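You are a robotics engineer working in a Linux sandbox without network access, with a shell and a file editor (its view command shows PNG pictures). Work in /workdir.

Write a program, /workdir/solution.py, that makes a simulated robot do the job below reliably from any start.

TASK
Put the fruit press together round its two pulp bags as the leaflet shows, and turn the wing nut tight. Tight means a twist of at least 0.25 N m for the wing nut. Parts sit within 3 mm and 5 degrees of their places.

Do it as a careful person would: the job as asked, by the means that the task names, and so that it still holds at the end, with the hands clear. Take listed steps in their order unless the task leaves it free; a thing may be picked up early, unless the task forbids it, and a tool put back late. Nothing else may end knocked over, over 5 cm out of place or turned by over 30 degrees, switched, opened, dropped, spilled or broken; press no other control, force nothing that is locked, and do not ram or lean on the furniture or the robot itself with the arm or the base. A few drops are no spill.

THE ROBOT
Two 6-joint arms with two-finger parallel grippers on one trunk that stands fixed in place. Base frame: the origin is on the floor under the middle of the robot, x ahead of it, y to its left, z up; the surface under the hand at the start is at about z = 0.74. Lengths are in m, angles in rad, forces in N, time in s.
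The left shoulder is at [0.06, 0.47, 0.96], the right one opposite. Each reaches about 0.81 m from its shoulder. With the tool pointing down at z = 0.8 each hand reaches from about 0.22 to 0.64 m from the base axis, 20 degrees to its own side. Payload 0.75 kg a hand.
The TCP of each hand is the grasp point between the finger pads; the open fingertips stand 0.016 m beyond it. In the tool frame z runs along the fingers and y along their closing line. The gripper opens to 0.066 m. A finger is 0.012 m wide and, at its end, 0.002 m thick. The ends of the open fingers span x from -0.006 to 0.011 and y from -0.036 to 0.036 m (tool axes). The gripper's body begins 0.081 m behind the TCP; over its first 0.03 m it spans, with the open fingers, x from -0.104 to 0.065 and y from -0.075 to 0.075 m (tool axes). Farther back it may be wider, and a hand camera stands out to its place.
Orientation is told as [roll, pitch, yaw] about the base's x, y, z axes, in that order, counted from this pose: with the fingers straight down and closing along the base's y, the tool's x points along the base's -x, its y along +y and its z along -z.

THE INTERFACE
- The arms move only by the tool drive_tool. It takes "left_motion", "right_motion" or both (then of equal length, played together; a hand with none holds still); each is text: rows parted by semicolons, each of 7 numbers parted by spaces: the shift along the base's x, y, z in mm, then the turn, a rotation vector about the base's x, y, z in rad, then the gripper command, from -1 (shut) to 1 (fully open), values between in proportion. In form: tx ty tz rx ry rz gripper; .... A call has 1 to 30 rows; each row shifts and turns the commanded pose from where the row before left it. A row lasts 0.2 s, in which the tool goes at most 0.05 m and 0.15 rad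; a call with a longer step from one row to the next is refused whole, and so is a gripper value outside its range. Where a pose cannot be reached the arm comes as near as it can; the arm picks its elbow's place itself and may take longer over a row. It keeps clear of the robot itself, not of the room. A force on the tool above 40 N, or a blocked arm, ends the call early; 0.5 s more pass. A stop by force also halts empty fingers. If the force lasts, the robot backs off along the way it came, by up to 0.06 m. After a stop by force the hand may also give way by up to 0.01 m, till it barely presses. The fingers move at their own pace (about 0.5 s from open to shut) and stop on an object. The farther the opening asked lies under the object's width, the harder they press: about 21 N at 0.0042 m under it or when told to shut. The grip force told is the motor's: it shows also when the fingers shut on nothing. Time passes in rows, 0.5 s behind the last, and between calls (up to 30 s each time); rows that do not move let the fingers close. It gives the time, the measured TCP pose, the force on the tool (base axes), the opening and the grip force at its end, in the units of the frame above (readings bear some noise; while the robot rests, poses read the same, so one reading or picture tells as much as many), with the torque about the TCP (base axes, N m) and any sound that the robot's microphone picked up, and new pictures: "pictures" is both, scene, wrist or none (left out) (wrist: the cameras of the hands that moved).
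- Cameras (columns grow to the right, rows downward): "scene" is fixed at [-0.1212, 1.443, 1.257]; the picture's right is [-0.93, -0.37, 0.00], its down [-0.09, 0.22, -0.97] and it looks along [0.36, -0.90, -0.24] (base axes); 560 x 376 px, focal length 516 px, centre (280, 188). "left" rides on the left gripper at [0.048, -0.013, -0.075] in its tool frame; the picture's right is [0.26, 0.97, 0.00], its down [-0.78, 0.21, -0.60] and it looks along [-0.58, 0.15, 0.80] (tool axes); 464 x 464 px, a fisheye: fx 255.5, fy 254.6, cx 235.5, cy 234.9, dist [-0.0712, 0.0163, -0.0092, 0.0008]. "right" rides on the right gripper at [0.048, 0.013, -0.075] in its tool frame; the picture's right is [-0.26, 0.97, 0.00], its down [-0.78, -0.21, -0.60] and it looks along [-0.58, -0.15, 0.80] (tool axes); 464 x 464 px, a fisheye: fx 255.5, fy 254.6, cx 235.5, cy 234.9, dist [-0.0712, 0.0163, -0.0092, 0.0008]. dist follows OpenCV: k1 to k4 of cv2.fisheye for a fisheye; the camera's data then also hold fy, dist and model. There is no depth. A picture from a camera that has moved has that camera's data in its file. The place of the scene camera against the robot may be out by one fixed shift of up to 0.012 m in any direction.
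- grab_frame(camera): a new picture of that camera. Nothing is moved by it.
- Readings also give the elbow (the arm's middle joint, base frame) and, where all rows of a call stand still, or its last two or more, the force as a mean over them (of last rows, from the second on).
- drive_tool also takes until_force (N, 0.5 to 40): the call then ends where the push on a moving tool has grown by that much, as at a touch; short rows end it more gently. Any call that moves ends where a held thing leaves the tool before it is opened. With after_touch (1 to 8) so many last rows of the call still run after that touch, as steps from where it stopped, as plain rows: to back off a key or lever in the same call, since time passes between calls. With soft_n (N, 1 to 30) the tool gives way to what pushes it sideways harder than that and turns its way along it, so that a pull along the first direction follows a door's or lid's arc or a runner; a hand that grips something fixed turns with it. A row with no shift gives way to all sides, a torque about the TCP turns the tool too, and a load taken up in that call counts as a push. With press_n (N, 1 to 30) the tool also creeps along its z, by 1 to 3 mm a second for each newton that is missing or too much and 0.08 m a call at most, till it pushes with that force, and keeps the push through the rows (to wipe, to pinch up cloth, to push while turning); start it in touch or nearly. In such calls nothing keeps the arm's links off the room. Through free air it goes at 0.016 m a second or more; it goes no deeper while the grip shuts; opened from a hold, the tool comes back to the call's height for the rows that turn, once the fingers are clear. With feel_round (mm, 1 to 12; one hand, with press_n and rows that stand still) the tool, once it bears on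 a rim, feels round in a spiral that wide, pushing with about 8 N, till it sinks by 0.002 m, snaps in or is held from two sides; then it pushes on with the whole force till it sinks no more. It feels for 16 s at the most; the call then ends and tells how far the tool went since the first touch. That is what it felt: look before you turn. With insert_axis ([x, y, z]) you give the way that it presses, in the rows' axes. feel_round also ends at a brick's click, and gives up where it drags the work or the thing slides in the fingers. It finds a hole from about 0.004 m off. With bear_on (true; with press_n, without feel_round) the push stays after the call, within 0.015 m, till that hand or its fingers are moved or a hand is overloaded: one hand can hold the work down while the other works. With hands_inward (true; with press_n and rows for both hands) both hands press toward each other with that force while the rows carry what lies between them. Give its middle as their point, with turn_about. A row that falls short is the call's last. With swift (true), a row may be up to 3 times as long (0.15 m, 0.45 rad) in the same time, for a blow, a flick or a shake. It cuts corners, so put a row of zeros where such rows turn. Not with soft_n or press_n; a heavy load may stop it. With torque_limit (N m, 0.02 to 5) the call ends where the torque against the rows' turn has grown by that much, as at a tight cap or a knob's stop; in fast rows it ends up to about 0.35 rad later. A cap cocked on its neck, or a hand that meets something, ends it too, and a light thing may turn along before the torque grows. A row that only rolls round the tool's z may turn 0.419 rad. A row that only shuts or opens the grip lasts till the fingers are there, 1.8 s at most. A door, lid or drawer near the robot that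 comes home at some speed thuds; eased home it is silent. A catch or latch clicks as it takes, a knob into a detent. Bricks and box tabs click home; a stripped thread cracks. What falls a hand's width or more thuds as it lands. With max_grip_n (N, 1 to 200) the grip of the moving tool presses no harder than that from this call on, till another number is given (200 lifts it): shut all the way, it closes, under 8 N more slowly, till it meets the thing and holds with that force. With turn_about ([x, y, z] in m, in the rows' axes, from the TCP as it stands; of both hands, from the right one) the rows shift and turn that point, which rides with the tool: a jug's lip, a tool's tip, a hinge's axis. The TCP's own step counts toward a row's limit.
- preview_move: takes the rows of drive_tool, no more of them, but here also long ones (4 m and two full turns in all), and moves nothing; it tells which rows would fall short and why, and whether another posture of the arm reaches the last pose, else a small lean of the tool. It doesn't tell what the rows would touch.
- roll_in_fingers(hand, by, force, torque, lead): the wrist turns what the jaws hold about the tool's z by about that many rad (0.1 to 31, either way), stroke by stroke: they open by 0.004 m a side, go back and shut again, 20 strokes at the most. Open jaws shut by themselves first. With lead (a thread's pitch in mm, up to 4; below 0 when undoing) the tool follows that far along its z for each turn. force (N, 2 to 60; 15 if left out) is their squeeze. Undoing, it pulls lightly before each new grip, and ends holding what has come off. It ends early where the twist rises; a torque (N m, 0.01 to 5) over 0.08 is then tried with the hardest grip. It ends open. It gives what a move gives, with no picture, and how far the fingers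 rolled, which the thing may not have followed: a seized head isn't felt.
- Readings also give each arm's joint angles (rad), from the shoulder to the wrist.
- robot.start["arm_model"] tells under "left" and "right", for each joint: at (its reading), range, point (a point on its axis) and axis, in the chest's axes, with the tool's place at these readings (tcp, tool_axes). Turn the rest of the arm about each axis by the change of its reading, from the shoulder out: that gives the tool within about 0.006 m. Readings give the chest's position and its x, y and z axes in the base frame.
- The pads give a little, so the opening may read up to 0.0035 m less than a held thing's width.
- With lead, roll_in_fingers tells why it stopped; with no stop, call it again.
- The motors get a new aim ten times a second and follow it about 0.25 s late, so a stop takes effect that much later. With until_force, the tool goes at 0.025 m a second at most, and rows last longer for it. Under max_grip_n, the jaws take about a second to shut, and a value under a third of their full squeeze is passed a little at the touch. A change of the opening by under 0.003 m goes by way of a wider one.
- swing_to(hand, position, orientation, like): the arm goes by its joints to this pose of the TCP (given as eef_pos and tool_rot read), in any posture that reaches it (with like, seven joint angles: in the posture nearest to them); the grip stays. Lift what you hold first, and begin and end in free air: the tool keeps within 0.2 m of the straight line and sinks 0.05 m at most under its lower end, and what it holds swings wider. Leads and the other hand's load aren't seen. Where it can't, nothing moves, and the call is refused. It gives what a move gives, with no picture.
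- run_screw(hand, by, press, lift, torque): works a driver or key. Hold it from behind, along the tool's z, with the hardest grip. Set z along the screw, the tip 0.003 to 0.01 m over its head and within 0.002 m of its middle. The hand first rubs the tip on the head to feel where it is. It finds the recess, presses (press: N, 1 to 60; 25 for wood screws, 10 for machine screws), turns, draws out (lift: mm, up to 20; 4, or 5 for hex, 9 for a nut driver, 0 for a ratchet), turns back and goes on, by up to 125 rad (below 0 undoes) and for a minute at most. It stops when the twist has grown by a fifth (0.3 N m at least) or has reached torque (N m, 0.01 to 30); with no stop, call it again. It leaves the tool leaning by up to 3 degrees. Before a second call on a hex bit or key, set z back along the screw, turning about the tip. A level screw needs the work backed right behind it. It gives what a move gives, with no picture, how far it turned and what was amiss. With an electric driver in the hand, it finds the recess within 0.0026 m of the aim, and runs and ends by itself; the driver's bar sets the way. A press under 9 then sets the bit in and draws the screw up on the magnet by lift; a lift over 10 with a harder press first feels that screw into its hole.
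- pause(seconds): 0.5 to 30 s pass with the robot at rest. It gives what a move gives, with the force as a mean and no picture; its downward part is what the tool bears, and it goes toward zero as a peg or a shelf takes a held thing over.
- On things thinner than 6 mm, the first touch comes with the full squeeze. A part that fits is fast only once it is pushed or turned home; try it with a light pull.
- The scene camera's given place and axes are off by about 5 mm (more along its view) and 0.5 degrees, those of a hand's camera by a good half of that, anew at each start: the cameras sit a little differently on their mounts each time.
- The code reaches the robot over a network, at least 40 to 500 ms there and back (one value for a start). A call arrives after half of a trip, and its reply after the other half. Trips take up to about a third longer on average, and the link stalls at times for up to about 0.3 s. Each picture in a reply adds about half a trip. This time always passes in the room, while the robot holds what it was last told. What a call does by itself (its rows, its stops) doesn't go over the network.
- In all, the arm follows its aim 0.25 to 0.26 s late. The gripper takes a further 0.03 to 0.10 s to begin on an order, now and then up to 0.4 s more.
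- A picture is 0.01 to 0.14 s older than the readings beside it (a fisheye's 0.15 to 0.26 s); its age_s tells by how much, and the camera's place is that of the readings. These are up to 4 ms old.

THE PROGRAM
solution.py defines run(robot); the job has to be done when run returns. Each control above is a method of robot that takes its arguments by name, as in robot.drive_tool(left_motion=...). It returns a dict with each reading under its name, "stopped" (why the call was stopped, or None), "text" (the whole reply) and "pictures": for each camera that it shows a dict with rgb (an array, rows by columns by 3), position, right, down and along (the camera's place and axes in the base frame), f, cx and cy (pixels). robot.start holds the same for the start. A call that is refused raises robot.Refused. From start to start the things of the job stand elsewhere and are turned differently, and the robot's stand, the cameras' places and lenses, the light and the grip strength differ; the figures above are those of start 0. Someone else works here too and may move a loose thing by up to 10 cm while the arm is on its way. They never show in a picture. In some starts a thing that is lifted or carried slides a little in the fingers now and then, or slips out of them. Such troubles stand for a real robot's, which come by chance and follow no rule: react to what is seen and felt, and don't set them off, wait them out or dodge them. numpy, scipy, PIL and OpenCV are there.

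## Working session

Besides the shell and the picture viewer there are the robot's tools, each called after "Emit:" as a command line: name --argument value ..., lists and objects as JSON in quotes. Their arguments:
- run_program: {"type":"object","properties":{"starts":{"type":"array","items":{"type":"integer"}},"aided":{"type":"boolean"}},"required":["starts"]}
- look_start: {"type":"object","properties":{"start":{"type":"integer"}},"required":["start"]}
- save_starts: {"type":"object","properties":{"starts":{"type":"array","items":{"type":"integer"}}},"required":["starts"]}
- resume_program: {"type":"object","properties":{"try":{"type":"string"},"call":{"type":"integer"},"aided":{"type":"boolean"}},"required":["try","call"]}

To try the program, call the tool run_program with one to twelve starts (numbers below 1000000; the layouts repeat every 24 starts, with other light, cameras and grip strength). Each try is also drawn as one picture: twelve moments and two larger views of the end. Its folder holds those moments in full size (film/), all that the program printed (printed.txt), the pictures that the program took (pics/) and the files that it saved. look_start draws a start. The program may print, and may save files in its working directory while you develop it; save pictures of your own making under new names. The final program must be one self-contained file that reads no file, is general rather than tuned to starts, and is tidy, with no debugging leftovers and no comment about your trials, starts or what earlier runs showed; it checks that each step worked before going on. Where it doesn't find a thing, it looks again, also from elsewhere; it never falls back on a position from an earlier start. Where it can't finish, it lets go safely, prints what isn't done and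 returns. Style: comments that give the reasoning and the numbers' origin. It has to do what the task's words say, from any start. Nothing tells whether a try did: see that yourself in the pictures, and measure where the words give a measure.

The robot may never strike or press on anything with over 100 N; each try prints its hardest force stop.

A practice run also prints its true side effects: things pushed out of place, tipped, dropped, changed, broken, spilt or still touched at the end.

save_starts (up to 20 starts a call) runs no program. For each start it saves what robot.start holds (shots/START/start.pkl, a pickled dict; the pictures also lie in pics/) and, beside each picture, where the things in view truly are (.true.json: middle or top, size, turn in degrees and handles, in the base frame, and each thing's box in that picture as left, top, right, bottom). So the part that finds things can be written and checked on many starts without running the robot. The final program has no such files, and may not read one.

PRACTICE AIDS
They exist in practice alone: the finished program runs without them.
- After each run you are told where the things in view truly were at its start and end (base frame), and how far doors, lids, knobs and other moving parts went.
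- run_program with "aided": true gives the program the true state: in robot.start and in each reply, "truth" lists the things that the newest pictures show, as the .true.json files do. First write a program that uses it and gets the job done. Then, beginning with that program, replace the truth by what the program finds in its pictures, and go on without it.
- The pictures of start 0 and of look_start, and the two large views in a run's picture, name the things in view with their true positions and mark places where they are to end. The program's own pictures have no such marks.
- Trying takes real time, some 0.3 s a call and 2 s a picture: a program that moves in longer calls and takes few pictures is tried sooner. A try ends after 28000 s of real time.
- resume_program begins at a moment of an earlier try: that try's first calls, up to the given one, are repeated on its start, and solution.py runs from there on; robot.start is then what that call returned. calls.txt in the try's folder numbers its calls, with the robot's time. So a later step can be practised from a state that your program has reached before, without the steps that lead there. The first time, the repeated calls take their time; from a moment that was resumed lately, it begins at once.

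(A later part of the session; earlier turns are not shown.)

Emit:
run_program --starts '[2,17,14,20]'

```text
start 2: the program ran to its end; ended at 335 s after 180 calls; force stops 0; side effects: pr bag0 is still touched; pr pan is still touched; picture: runs/013_start2/film.png
truly, at the start (base frame, m): press pan middle [0.45, 0.02, 0.84], turned -90.0 degrees; drain screen middle [0.277, -0.183, 0.761], turned -133.0 degrees; pulp bag middle [0.623, 0.427, 0.78], turned 0.0 degrees; pulp bag middle [0.365, 0.196, 0.79], turned 84.0 degrees; stave middle [0.54, 0.418, 0.805], turned -90.0 degrees; stave middle [0.54, 0.346, 0.805], turned -90.0 degrees; stave middle [0.54, 0.274, 0.805], turned -90.0 degrees; stave middle [0.54, 0.202, 0.805], turned -90.0 degrees; stave middle [0.475, 0.418, 0.805], turned -90.0 degrees; stave middle [0.475, 0.346, 0.805], turned -90.0 degrees; stave middle [0.475, 0.274, 0.805], turned -90.0 degrees; stave middle [0.475, 0.202, 0.805], turned -90.0 degrees; basket hoop middle [0.48, -0.225, 0.77], turned -90.0 degrees; pressing plate middle [0.337, -0.416, 0.774], turned 10.0 degrees; thrust washer middle [0.393, 0.544, 0.743], turned -178.0 degrees; wing nut middle [0.455, 0.484, 0.758], turned -8.0 degrees
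truly, at the end (base frame, m): press pan middle [0.338, 0.063, 0.841], turned -64.0 degrees; drain screen middle [0.352, 0.069, 0.796], turned -179.0 degrees; pulp bag middle [0.384, 0.076, 0.847], turned -61.0 degrees; pulp bag middle [0.353, 0.335, 0.79], turned -135.0 degrees; stave middle [0.539, 0.418, 0.805], turned -90.0 degrees; stave middle [0.539, 0.346, 0.805], turned -90.0 degrees; stave middle [0.539, 0.275, 0.805], turned -90.0 degrees; stave middle [0.539, 0.203, 0.805], turned -90.0 degrees; stave middle [0.474, 0.418, 0.805], turned -90.0 degrees; stave middle [0.474, 0.346, 0.805], turned -90.0 degrees; stave middle [0.474, 0.274, 0.805], turned -90.0 degrees; stave middle [0.474, 0.202, 0.805], turned -90.0 degrees; basket hoop middle [0.48, -0.225, 0.77], turned -90.0 degrees; pressing plate middle [0.337, -0.416, 0.774], turned 10.0 degrees; thrust washer middle [0.393, 0.544, 0.743], turned -178.0 degrees; wing nut middle [0.455, 0.484, 0.758], turned -8.0 degrees
FAILED 180 Trouble('the pulp bag does not go into its place')

start 17: the program ran to its end; ended at 459 s after 233 calls; force stops 0; side effects: pr stave5 is still touched; picture: runs/013_start17/film.png
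truly, at the start (base frame, m): press pan middle [0.505, -0.022, 0.84], turned -87.0 degrees; drain screen middle [0.374, -0.286, 0.761], turned 73.0 degrees; pulp bag middle [0.467, 0.441, 0.78], turned 175.0 degrees; pulp bag middle [0.391, 0.26, 0.79], turned 91.0 degrees; stave middle [0.59, 0.368, 0.805], turned -90.0 degrees; stave middle [0.59, 0.296, 0.805], turned -90.0 degrees; stave middle [0.59, 0.224, 0.805], turned -90.0 degrees; stave middle [0.59, 0.152, 0.805], turned -90.0 degrees; stave middle [0.525, 0.368, 0.805], turned -90.0 degrees; stave middle [0.525, 0.296, 0.805], turned -90.0 degrees; stave middle [0.525, 0.224, 0.805], turned -90.0 degrees; stave middle [0.525, 0.152, 0.805], turned -90.0 degrees; basket hoop middle [0.579, -0.378, 0.77], turned -41.0 degrees; pressing plate middle [0.336, -0.438, 0.775], turned 153.0 degrees; thrust washer middle [0.404, 0.363, 0.753], turned -147.0 degrees; wing nut middle [0.301, 0.093, 0.758], turned 34.0 degrees
truly, at the end (base frame, m): press pan middle [0.35, -0.069, 0.84], turned -91.0 degrees; drain screen middle [0.365, -0.069, 0.796], turned -87.0 degrees; pulp bag middle [0.338, -0.069, 0.828], turned 94.0 degrees; pulp bag middle [0.391, -0.067, 0.828], turned -90.0 degrees; stave middle [0.59, 0.368, 0.805], turned -90.0 degrees; stave middle [0.59, 0.296, 0.805], turned -90.0 degrees; stave middle [0.59, 0.224, 0.805], turned -90.0 degrees; stave middle [0.59, 0.152, 0.805], turned -90.0 degrees; stave middle [0.525, 0.368, 0.805], turned -90.0 degrees; stave middle [0.303, -0.081, 0.862], turned -98.0 degrees; stave middle [0.525, 0.224, 0.805], turned -90.0 degrees; stave middle [0.525, 0.152, 0.805], turned -90.0 degrees; basket hoop middle [0.579, -0.378, 0.77], turned -41.0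 degrees; pressing plate middle [0.336, -0.438, 0.775], turned 153.0 degrees; thrust washer middle [0.404, 0.363, 0.753], turned -147.0 degrees; wing nut middle [0.301, 0.093, 0.758], turned 34.0 degrees
FAILED 233 Trouble('the stave does not go into its place')

start 14: the program ran to its end; ended at 540 s after 248 calls; force stops 0; side effects: pr pan is still touched; picture: runs/013_start14/film.png
truly, at the start (base frame, m): press pan middle [0.543, 0.03, 0.84], turned -90.0 degrees; drain screen middle [0.407, -0.236, 0.761], turned 86.0 degrees; pulp bag middle [0.497, 0.481, 0.786], turned -76.0 degrees; pulp bag middle [0.471, 0.24, 0.79], turned 150.0 degrees; stave middle [0.632, 0.423, 0.805], turned -87.0 degrees; stave middle [0.635, 0.351, 0.805], turned -87.0 degrees; stave middle [0.638, 0.279, 0.805], turned -87.0 degrees; stave middle [0.642, 0.207, 0.805], turned -87.0 degrees; stave middle [0.567, 0.42, 0.805], turned -87.0 degrees; stave middle [0.57, 0.348, 0.805], turned -87.0 degrees; stave middle [0.574, 0.276, 0.805], turned -87.0 degrees; stave middle [0.577, 0.204, 0.805], turned -87.0 degrees; basket hoop middle [0.6, -0.307, 0.77], turned 59.0 degrees; pressing plate middle [0.371, -0.414, 0.774], turned 40.0 degrees; thrust washer middle [0.337, 0.101, 0.743], turned -52.0 degrees; wing nut middle [0.328, 0.348, 0.762], turned 78.0 degrees
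truly, at the end (base frame, m): press pan middle [0.247, 0.058, 0.774], turned -43.0 degrees; drain screen middle [0.407, -0.236, 0.761], turned 86.0 degrees; pulp bag middle [0.497, 0.482, 0.786], turned -76.0 degrees; pulp bag middle [0.47, 0.241, 0.79], turned 149.0 degrees; stave middle [0.632, 0.423, 0.805], turned -88.0 degrees; stave middle [0.635, 0.351, 0.805], turned -88.0 degrees; stave middle [0.638, 0.279, 0.805], turned -88.0 degrees; stave middle [0.64, 0.207, 0.805], turned -88.0 degrees; stave middle [0.567, 0.42, 0.805], turned -88.0 degrees; stave middle [0.57, 0.348, 0.805], turned -88.0 degrees; stave middle [0.573, 0.276, 0.805], turned -88.0 degrees; stave middle [0.575, 0.204, 0.805], turned -88.0 degrees; basket hoop middle [0.6, -0.307, 0.77], turned 59.0 degrees; pressing plate middle [0.371, -0.414, 0.774], turned 40.0 degrees; thrust washer middle [0.572, 0.51, 0.743], turned -106.0 degrees; wing nut middle [0.328, 0.348, 0.763], turned 79.0 degrees
FAILED 248 Trouble('the pan is not to be seen')

start 20: the program ran to its end; ended at 488 s after 251 calls; force stops 0; side effects: pr screen is still touched; picture: runs/013_start20/film.png
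truly, at the start (base frame, m): press pan middle [0.49, -0.036, 0.84], turned -86.0 degrees; drain screen middle [0.348, -0.28, 0.761], turned -137.0 degrees; pulp bag middle [0.434, 0.34, 0.79], turned -92.0 degrees; pulp bag middle [0.429, 0.196, 0.79], turned -92.0 degrees; stave middle [0.588, 0.37, 0.805], turned -92.0 degrees; stave middle [0.585, 0.298, 0.805], turned -92.0 degrees; stave middle [0.582, 0.226, 0.805], turned -92.0 degrees; stave middle [0.58, 0.154, 0.805], turned -92.0 degrees; stave middle [0.523, 0.373, 0.805], turned -92.0 degrees; stave middle [0.52, 0.301, 0.805], turned -92.0 degrees; stave middle [0.517, 0.229, 0.805], turned -92.0 degrees; stave middle [0.515, 0.157, 0.805], turned -92.0 degrees; basket hoop middle [0.608, -0.39, 0.77], turned -162.0 degrees; pressing plate middle [0.376, -0.464, 0.775], turned -113.0 degrees; thrust washer middle [0.309, 0.228, 0.753], turned -33.0 degrees; wing nut middle [0.33, 0.399, 0.768], turned 36.0 degrees
truly, at the end (base frame, m): press pan middle [0.329, -0.039, 0.84], turned -95.0 degrees; drain screen middle [0.344, -0.04, 0.961], turned -166.0 degrees; pulp bag middle [0.434, 0.34, 0.79], turned -92.0 degrees; pulp bag middle [0.429, 0.196, 0.79], turned -92.0 degrees; stave middle [0.588, 0.37, 0.805], turned -92.0 degrees; stave middle [0.585, 0.298, 0.805], turned -92.0 degrees; stave middle [0.582, 0.226, 0.805], turned -92.0 degrees; stave middle [0.58, 0.154, 0.805], turned -92.0 degrees; stave middle [0.523, 0.373, 0.805], turned -92.0 degrees; stave middle [0.52, 0.301, 0.805], turned -92.0 degrees; stave middle [0.517, 0.229, 0.805], turned -92.0 degrees; stave middle [0.515, 0.157, 0.805], turned -92.0 degrees; basket hoop middle [0.608, -0.39, 0.77], turned -162.0 degrees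; pressing plate middle [0.376, -0.464, 0.775], turned -113.0 degrees; thrust washer middle [0.309, 0.228, 0.753], turned -33.0 degrees; stave rack middle [0.454, 0.267, 0.752], turned -92.0 degrees
FAILED 251 Trouble('the drain screen does not go into its place')
```

```bash
cd /workdir && cut -c1-150 runs/013_start14/notes.txt | head -75
```

```text
43 pan 0.697 820 [6.2 17.1 -8.2 -53.7 -19.6 31.9]
45 pan 0.7 790 [-1.8 0.1 -5.1 6.9 7.2 2.7]
48 pan 0.688 800 [-1.9 -4.6 -5.9 -15.6 6.3 -2.1]
50 pan 0.721 805 [-0.7 -1.2 -0.8 -4.3 -1.4 -1.8]
52 pan 0.723 814 [-0.0 0.3 0.5 1.3 -1.1 1.3]
54 pan 0.724 816 [1.5 -0.1 -0.1 6.1 0.8 2.9]
58 pan 0.673 826 [-14.2 -27.1 7.1 -58.5 42.5 -41.0]
60 pan 0.678 816 [4.0 -0.5 0.0 -6.0 -3.6 -2.6]
62 pan 0.703 822 [-0.9 -2.2 -0.6 2.5 1.5 -4.7]
64 pan 0.701 813 [0.8 -0.9 1.4 0.4 -0.4 0.4]
66 pan 0.69 812 [-1.2 -0.9 -0.2 1.4 -2.4 0.4]
68 pan 0.682 803 [-0.0 -1.5 0.7 -1.6 -0.3 -0.5]
68 stock ((stave 0.538) (stave 0.527) (stave 0.476) (stave 0.502) (stave 0.4) (stave 0.387) (stave 0.254) (p bag 0.496) (p bag 0.505) (g nut 0.565) (a
86 stock ((stave 0.336) (stave 0.402) (stave 0.342) (p bag 0.562) (stave 0.423) (stave 0.356) (stave 0.359) (stave 0.282) (p bag 0.381) (asher 0.486))
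147 stock ((p bag 0.379) ( hoop 0.526) (g nut 0.565) (stave 0.391) (stave 0.397) (stave 0.398) (stave 0.382) (stave 0.352) (stave 0.317) (stave 0.295)
147 checkpoint found t 345.8
147 target [-0.255 0.005 0.000] 0.144 0.499 0.565 0.045
150 pick thrust washer left 1 0.914 0.952 70 [-0.8 0.1 5.2] 0.00577
153 miss [0.9 1.8 0.2 4.9 3.0 0.2]
154 miss [1.9 -0.5 0.4 -6.5 -3.6 1.4]
155 miss [1.2 -0.7 0.3 -9.1 0.6 5.5]
156 miss [-0.7 1.5 0.2 2.9 7.7 4.2]
158 down [0.5 -0.3 0.2 -5.4 3.1 -0.2]
159 down [0.6 -0.8 -0.4 -7.5 1.1 -2.4]
160 shut 0.0397 0.042 [-0.2 0.6 -0.3 -0.9 6.0 -4.9]
163 held 0.698 56 [-3.0 -0.1 -1.5 13.4 18.1 -0.2]
163 put thrust washer left False 0.205 0
167 held 0.877 57 [0.2 0.0 -0.4 -8.5 7.4 0.9]
168 miss [-0.4 -2.1 0.7 -1.9 8.4 -0.5]
169 miss [2.0 1.0 -0.3 2.1 -7.2 1.1]
170 miss [-1.9 0.6 -0.5 -0.4 11.1 0.1]
171 miss [-0.2 0.6 -0.5 1.1 4.0 2.0]
172 down 0 [-0.6 0.6 -0.6 0.9 4.7 1.2] (-4.5 0 3.8)
173 held 0.824 57 [-1.0 0.1 1.9 -6.2 -20.5 -0.3]
173 seat [0.2 -1.6 -1.2 -21.6 0.7 -1.0]
175 target [-0.255 0.005 0.000] 0.084 0.499 0.565 0.045
175 drag left 0.851
179 pan 0.725 450 [-1.2 -0.0 3.5 -8.4 -8.8 -1.5]
182 rim 0.0056 [1.9 2.0 0.3 -0.5 1.2 -2.5]
184 pulled 0.0072 [-47.5 -6.5 -12.2 45.6 57.6 -80.6] (26.0 -6.7 1.2)
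192 pan 0.772 822 [-25.5 -0.4 1.7 -3.5 0.5 -207.6]
192 pan 0.721 792 [-1.1 1.1 -0.3 -2.0 0.7 -0.3]
192 target [-0.060 -0.045 0.000] 0.037 0.5 0.579 0.035
192 drag left 0.262
194 pan 0.735 476 [0.2 2.0 1.5 0.0 -0.6 -1.2]
197 rim 0.0054 [-0.8 -0.9 -0.3 -3.8 4.3 11.0]
198 pulled 0.0051 [-60.6 -36.7 -0.2 -44.6 32.0 -77.9] (4.5 26.2 3.5)
207 pan 0.749 806 [41.2 1.1 0.1 -6.1 -0.1 82.4]
207 pan 0.736 795 [0.4 0.1 0.2 -1.5 -2.5 1.0]
207 target [-0.050 -0.040 0.000] 0.0357 0.5 0.581 0.0354
207 drag left 0.262
210 pan 0.727 485 [0.7 1.0 1.2 -0.7 0.5 -1.0]
213 rim 0.0048 [-0.6 -2.5 0.1 -6.8 1.0 7.6]
214 pulled 0.0043 [-51.5 -33.6 0.2 -49.0 22.9 -58.8] (0.5 29.2 10.7)
223 pan 0.749 805 [46.1 -3.6 -0.1 -5.3 0.3 81.9]
223 pan 0.732 797 [0.1 -0.2 0.4 -1.2 -1.4 2.8]
223 target [-0.040 -0.030 0.000] 0.0339 0.499 0.588 0.0316
223 drag left 0.262
226 pan 0.738 469 [1.1 0.8 1.2 -1.2 -0.1 1.5]
229 rim 0.0056 [-0.8 -0.3 0.0 0.6 5.4 -7.5]
230 pulled 0.0062 [-34.2 -25.6 10.8 -49.8 10.6 -64.9] (2.6 21.1 -4.7)
239 pan 0.227 783 [-48.0 -0.8 1.1 0.5 -6.1 -154.2]
239 pan 0.216 756 [-48.3 -3.7 -0.3 -0.2 0.7 -250.7]
244 pan 0.231 783 [-53.2 -6.7 1.3 -3.4 -6.0 -400.2]
244 pan 0.213 759 [-53.7 -9.4 -0.6 -1.6 2.0 -243.6]
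244 pan 0.266 769 [-44.0 -1.2 1.2 -1.5 -8.6 56.5]
244 pan 0.229 540 [-65.1 46.0 0.0 1.8 -1.5 -216.7]
248 pan 0.232 778 [-54.8 -5.9 0.5 -4.2 -1.8 210.8]
248 pan 0.216 759 [-53.7 -14.5 -0.5 -2.0 2.2 -245.5]
248 pan 0.26 770 [-44.1 -6.3 1.3 -2.3 -8.0 57.0]
248 pan 0.23 539 [-65.1 40.8 0.2 0.2 -0.4 -216.0]
248 pan 0.219 761 [-52.3 -2.7 -0.5 -1.2 1.8 32.1]
248 pan 0.144 776 [78.3 1.7 0.5 -1.3 5.5 116.7]
248 Traceback (most recent call last):
  File "solution.py", line 1859, in run
```

View /workdir/runs/013_start14/film.png

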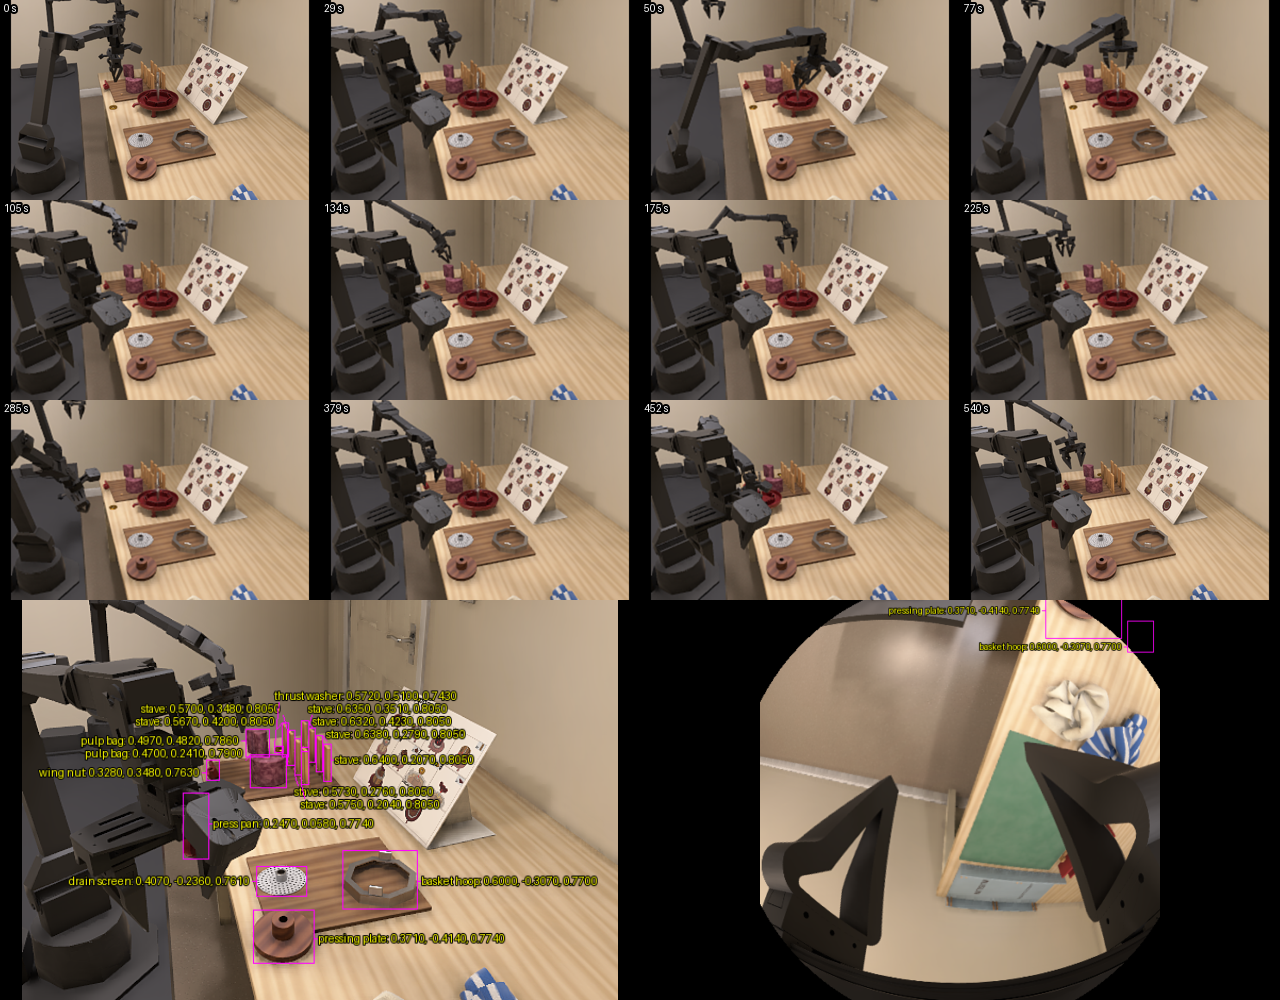

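```bash
cd /workdir; wc -l src/*.py dev/*.py; cat src/00_head.py src/10_geometry.py src/20_arm.py
```

```text
    30 src/00_head.py
   112 src/10_geometry.py
   153 src/20_arm.py
    47 src/25_hand.py
    36 src/27_colours.py
   290 src/30_shapes.py
   210 src/40_vision.py
   146 src/50_room.py
   195 src/55_finding.py
   224 src/60_eyes.py
   206 src/70_hands.py
   153 src/80_job.py
   134 dev/base.py
     5 dev/build.py
    25 dev/cal1.py
    38 dev/cal2.py
     9 dev/cal3.py
    26 dev/cal4.py
    18 dev/cal5.py
    11 dev/crop.py
    45 dev/dry.py
    10 dev/ed.py
    17 dev/fake.py
     7 dev/fg.py
    18 dev/fr.py
    10 dev/fr2.py
    73 dev/kin.py
    34 dev/lab.py
    93 dev/lib.py
    33 dev/m_pan.py
    40 dev/m_parts.py
    14 dev/mont.py
    12 dev/montage.py
    52 dev/rec.py
    13 dev/t.py
    10 dev/t0.py
    14 dev/t2.py
    15 dev/t3.py
    17 dev/t4.py
    15 dev/x1.py
    29 dev/x2.py
     5 dev/x3.py
  2644 total
"""Puts the fruit press together as its leaflet shows and turns the wing nut tight."""
import contextlib
import copy
import functools
import itertools
import math
from typing import NamedTuple

import cv2
import numpy as np
from numpy.linalg import norm
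from scipy import ndimage
from scipy.linalg import block_diag
from scipy.optimize import linear_sum_assignment
from scipy.sparse.csgraph import dijkstra
from scipy.spatial.transform import Rotation


class Trouble(Exception):
    """A step did not work out; whoever catches this looks again and tries anew."""


class NoWay(Trouble):
    """The arms cannot do what was planned; nothing has been moved for it."""


class PanMoved(Trouble):
    """The pan does not show where it should."""


# ---------------------------------------------------------------- geometry
# Poses are 4 x 4 matrices. Most helpers also take whole stacks of them.
DEG = np.pi / 180
UP = np.array([0.0, 0.0, 1.0])
RANDOM = np.random.default_rng(0)


def rot(w):
    return Rotation.from_rotvec(w).as_matrix()


def rotvec(R):
    return Rotation.from_matrix(R).as_rotvec()


def about(axis, angle):
    angle = np.asarray(angle, float)
    i, j = (axis + 1) % 3, (axis + 2) % 3
    R = np.zeros(angle.shape + (3, 3))
    R[..., axis, axis] = 1
    R[..., i, i] = R[..., j, j] = np.cos(angle)
    R[..., j, i] = np.sin(angle)
    R[..., i, j] = -R[..., j, i]
    return R


def rx(angle):
    return about(0, angle)


def ry(angle):
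    return about(1, angle)


def rz(angle):
    return about(2, angle)


def pose(p=(0, 0, 0), R=np.eye(3)):
    p = np.asarray(p, float)
    T = np.zeros(np.broadcast_shapes(p.shape[:-1], R.shape[:-2]) + (4, 4))
    T[..., :3, :3], T[..., :3, 3], T[..., 3, 3] = R, p, 1
    return T


def inv(T):
    R = T[..., :3, :3].swapaxes(-1, -2)
    return pose(-(R @ T[..., :3, 3:])[..., 0], R)


def apply(T, points):
    """Points (n x 3, or a single one) carried by each of the poses T."""
    points = np.asarray(points, float)
    if points.ndim == 1:
        return T[..., :3, :3] @ points + T[..., :3, 3]
    return points @ T[..., :3, :3].swapaxes(-1, -2) + T[..., None, :3, 3]


def shifted(T, d):
    return pose(T[..., :3, 3] + d, T[..., :3, :3])


def nudged(T, x):
    """T shifted by x[:3] and turned by x[3:] about its own origin, both in the outer axes."""
    return pose(T[..., :3, 3] + x[..., :3], rot(x[..., 3:]) @ T[..., :3, :3])


def gap(A, B):
    """The nudge that takes B to A."""
    turn = A[..., :3, :3] @ B[..., :3, :3].swapaxes(-1, -2)
    return np.concatenate([A[..., :3, 3] - B[..., :3, 3], rotvec(turn)], -1)


def unit(v):
    v = np.asarray(v, float)
    return v / (norm(v, axis=-1, keepdims=True) + 1e-12)


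def wrap(angle, period=2 * np.pi):
    return (angle + period / 2) % period - period / 2


def heading(angle):
    return rz(angle)[..., 0]


def yaw_of(T):
    return np.arctan2(T[..., 1, 0] - T[..., 0, 1], T[..., 0, 0] + T[..., 1, 1])


def tilt_of(T):
    return np.arccos(np.clip(T[..., 2, 2], -1, 1))


def grid(*axes):
    """Every combination of the given values, one a row."""
    return np.stack(np.meshgrid(*axes, indexing="ij"), -1).reshape(-1, len(axes))


def spread(*sigmas):
    return np.diag(np.square(np.hstack(sigmas)))


def carried(doubt, frame, point):
    """The doubt (covariance) of a nudge about a frame's origin and along its axes, told about the
    point and along the outer axes."""
    R = frame[:3, :3]
    J = block_diag(R, R)
    J[:3, 3:] = np.cross(R.T, point - frame[:3, 3]).T
    return J @ doubt @ J.T


# ---------------------------------------------------------------- arms
# Link lengths and joint ranges as robot.start["arm_model"] tells them. The joints are waist,
# shoulder, elbow, forearm roll, wrist pitch and hand roll. The ranges are cut short of a
# stretched elbow and a straight wrist, where drive_tool cannot follow.
UPPER_ARM, ELBOW_OFFSET, FOREARM, HAND = 0.3, 0.05955, 0.3, 0.1998
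LOWEST = np.array([-1.9, -1.2, 0.42, -2.2, 0.25, -2.9])
HIGHEST = np.array([1.9, 1.17, 2.75, 2.2, 2.1, 2.9])
DOWN = np.diag([-1.0, 1.0, -1.0])  # the tool's axes at roll = pitch = yaw = 0
FLANGE = ry(np.pi / 2)  # the tool's axes in those of the last link
FULL_OPENING = 0.066


class Arm:
    """One arm. Its methods take true joint angles: the readings plus the calibrated offsets."""

    def __init__(self, robot, side):
        self.robot, self.side = robot, side
        self.sign = 1 if side == "left" else -1
        self.shoulder = np.array([0.06, 0.47 * self.sign, 0.96])
        self.offset = np.zeros(6)
        self.take(robot.start)
        self.aim = self.read - self.friction(self.read)[0]  # the commanded joint angles
        self.aim_is_guess = True
        self.plan = self.q  # where the last move was meant to end
        self.grip = FULL_OPENING
        picture = robot.start["pictures"][side]
        axes = np.array([picture["right"], picture["down"], picture["along"]]).T
        self.mount = inv(self.fk(self.read)) @ pose(picture["position"], rot(rotvec(axes)))  # the fisheye's
        self.mount_doubt = None
        self.table_tint = None  # how the table looks in that camera
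        self.parked = False
        self.load = None  # the thing that the hand holds, and its pose in the tool's axes

    def links(self, q):
        """The tool's pose, a point on each joint's axis, and the axes."""
        q = np.moveaxis(q, -1, 0)
        waist = rz(q[0])
        upper = waist @ ry(q[1])
        fore = upper @ ry(q[2] - np.pi / 2)
        rolled = fore @ rx(q[3])
        hand = rolled @ ry(q[4]) @ rx(q[5])
        elbow = self.shoulder + upper @ [ELBOW_OFFSET, 0, UPPER_ARM]
        wrist = elbow + FOREARM * fore[..., 0]
        base = self.shoulder + 0 * elbow
        axes = [waist[..., 2], waist[..., 1], waist[..., 1], fore[..., 0], rolled[..., 1], hand[..., 0]]
        return (pose(wrist + HAND * hand[..., 0], hand @ FLANGE),
                np.stack([base, base, elbow, wrist, wrist, wrist], -2), np.stack(axes, -2))

    def fk(self, q):
        return self.links(q)[0]

    def ik(self, T):
        """Joint angles with the elbow up; NaN where the pose is out of reach."""
        x, y, z = np.moveaxis(T[..., :3, 3] - HAND * T[..., :3, 2] - self.shoulder, -1, 0)
        upper, kink = math.hypot(UPPER_ARM, ELBOW_OFFSET), math.atan2(ELBOW_OFFSET, UPPER_ARM)
        far = np.sqrt(x * x + y * y + z * z)
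        with np.errstate(invalid="ignore"):
            rise = np.arccos((upper ** 2 + far ** 2 - FOREARM ** 2) / (2 * upper * far))
            elbow = np.arccos((far ** 2 - upper ** 2 - FOREARM ** 2) / (2 * upper * FOREARM)) + kink
        waist, shoulder = np.arctan2(y, x), np.arctan2(np.hypot(x, y), z) - rise - kink
        M = (rz(waist) @ ry(shoulder + elbow - np.pi / 2)).swapaxes(-1, -2) @ T[..., :3, :3] @ FLANGE.T
        return np.stack([waist, shoulder, elbow, np.arctan2(M[..., 1, 0], -M[..., 2, 0]),
                         np.arccos(np.clip(M[..., 0, 0], -1, 1)),
                         np.arctan2(M[..., 0, 1], M[..., 0, 2])], -1)

    @staticmethod
    def slack(q):
        """How far the nearest joint is from the end of its range; below 0 if out of reach."""
        return np.nan_to_num(np.minimum(q - LOWEST, HIGHEST - q).min(-1), nan=-1.0)

    @property
    def q(self):
        return self.read + self.offset

    @property
    def tool(self):
        return self.fk(self.q)

    def take(self, reply):
        """Notes a reply's readings. The pose is read more finely than the joint angles are."""
        turn = Rotation.from_euler("xyz", reply[self.side + "_tool_rot"]).as_matrix()
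        self.read = self.ik(pose(reply[self.side + "_eef_pos"], turn @ DOWN))
        self.opening = reply[self.side + "_opening"]
        self.reply = reply

    def friction(self, q):
        """A joint rests within sag +- play of its aim and moves only at the edge of that band.
        Both grow with the arm's reach at the shoulder (measured as reading minus command)."""
        reach = norm((self.fk(q)[:3, 3] - self.shoulder)[:2])
        return (np.array([0, 0.003 + 0.036 * reach, 0.009, 0, 0.002, 0]),
                np.array([0.0035, 0.006 + 0.011 * reach, 0.0075, 0.001, 0.002, 0.001]))

    def sync(self):
        """Rows only add to the command, so swing_to sets it to a known pose, in free air."""
        aim = np.clip(self.read - self.friction(self.read)[0], LOWEST - 0.1, HIGHEST + 0.03)
        T = self.fk(aim)
        self.take(self.robot.swing_to(
            hand=self.side, position=T[:3, 3].tolist(), like=list(self.reply[self.side + "_joint angles"]),
            orientation=Rotation.from_matrix(T[:3, :3] @ DOWN).as_euler("xyz").tolist()))
        self.aim, self.aim_is_guess, self.plan = aim, False, self.q

    def drive(self, aims, pace=1.0, rest=0, **options):
        """Takes the command through the aims, straight in the joints; pace 1 is the top speed."""
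        steps = []
        for aim in aims:
            for count in itertools.count(1):
                T = self.fk(np.linspace(self.aim, aim, count + 1))
                rows = gap(T[1:], T[:-1])
                if (norm(rows[:, :3], axis=1).max() < 0.048 * pace
                        and norm(rows[:, 3:], axis=1).max() < 0.145 * pace
                        and np.abs(aim - self.aim).max() < 0.2 * count):
                    break
            steps.append(rows)
            self.aim = aim
        steps = np.vstack(steps + [np.zeros((rest, 6))]) * [1000, 1000, 1000, 1, 1, 1]
        jaws = 2 * self.grip / FULL_OPENING - 1
        rows = [" ".join("%.6f" % v for v in (*step, jaws)) for step in steps]
        for first in range(0, len(rows), 30):
            motion = {self.side + "_motion": ";".join(rows[first:first + 30])}
            self.take(self.robot.drive_tool(**motion, **options))
            if self.reply["stopped"] or "out of reach" in self.reply["text"]:
                self.aim = self.read - self.friction(self.read)[0]
                self.aim_is_guess, self.plan = True, self.q
                raise Trouble("the %s arm stopped (%s)" % (self.side, self.reply["stopped"] or "out of reach"))

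    def move(self, path, pace=1.0, rest=0, **options):
        """Follows the joint angles in path; each joint that has to move is led by its play."""
        aims = []
        for q in path:
            sag, play = self.friction(q)
            step = q - self.plan
            aims.append(q - self.offset - sag + np.sign(step) * (np.abs(step) > 0.001) * play)
            self.plan = q
        self.drive(aims, pace, rest, **options)

    def miss(self, goal, point):
        """How far a point that rides with the tool, and the tool's axes, are from their goal."""
        return gap(goal @ pose(point), self.tool @ pose(point))

    def trim(self, goal, point):
        """The change of the joints that takes out most of the miss. The wrist does most of it,
        having the least play; the rest is left because every move ends about 0.8 mm off by chance."""
        tool, centres, axes = self.links(self.q)
        J = np.hstack([np.cross(axes, apply(tool, point) - centres), axes]).T
        freedom = spread(0.002, 0.003, 0.003, 0.008, 0.008, 0.008)
        tolerance = spread(0.0003, 0.0003, 0.0005, 0.01, 0.01, 0.004)
        return 0.7 * freedom @ J.T @ np.linalg.solve(J @ freedom @ J.T + tolerance, self.miss(goal, point))

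    def set_grip(self, opening, **options):
        self.grip = min(opening, FULL_OPENING)
        self.drive([], rest=1, **options)
```

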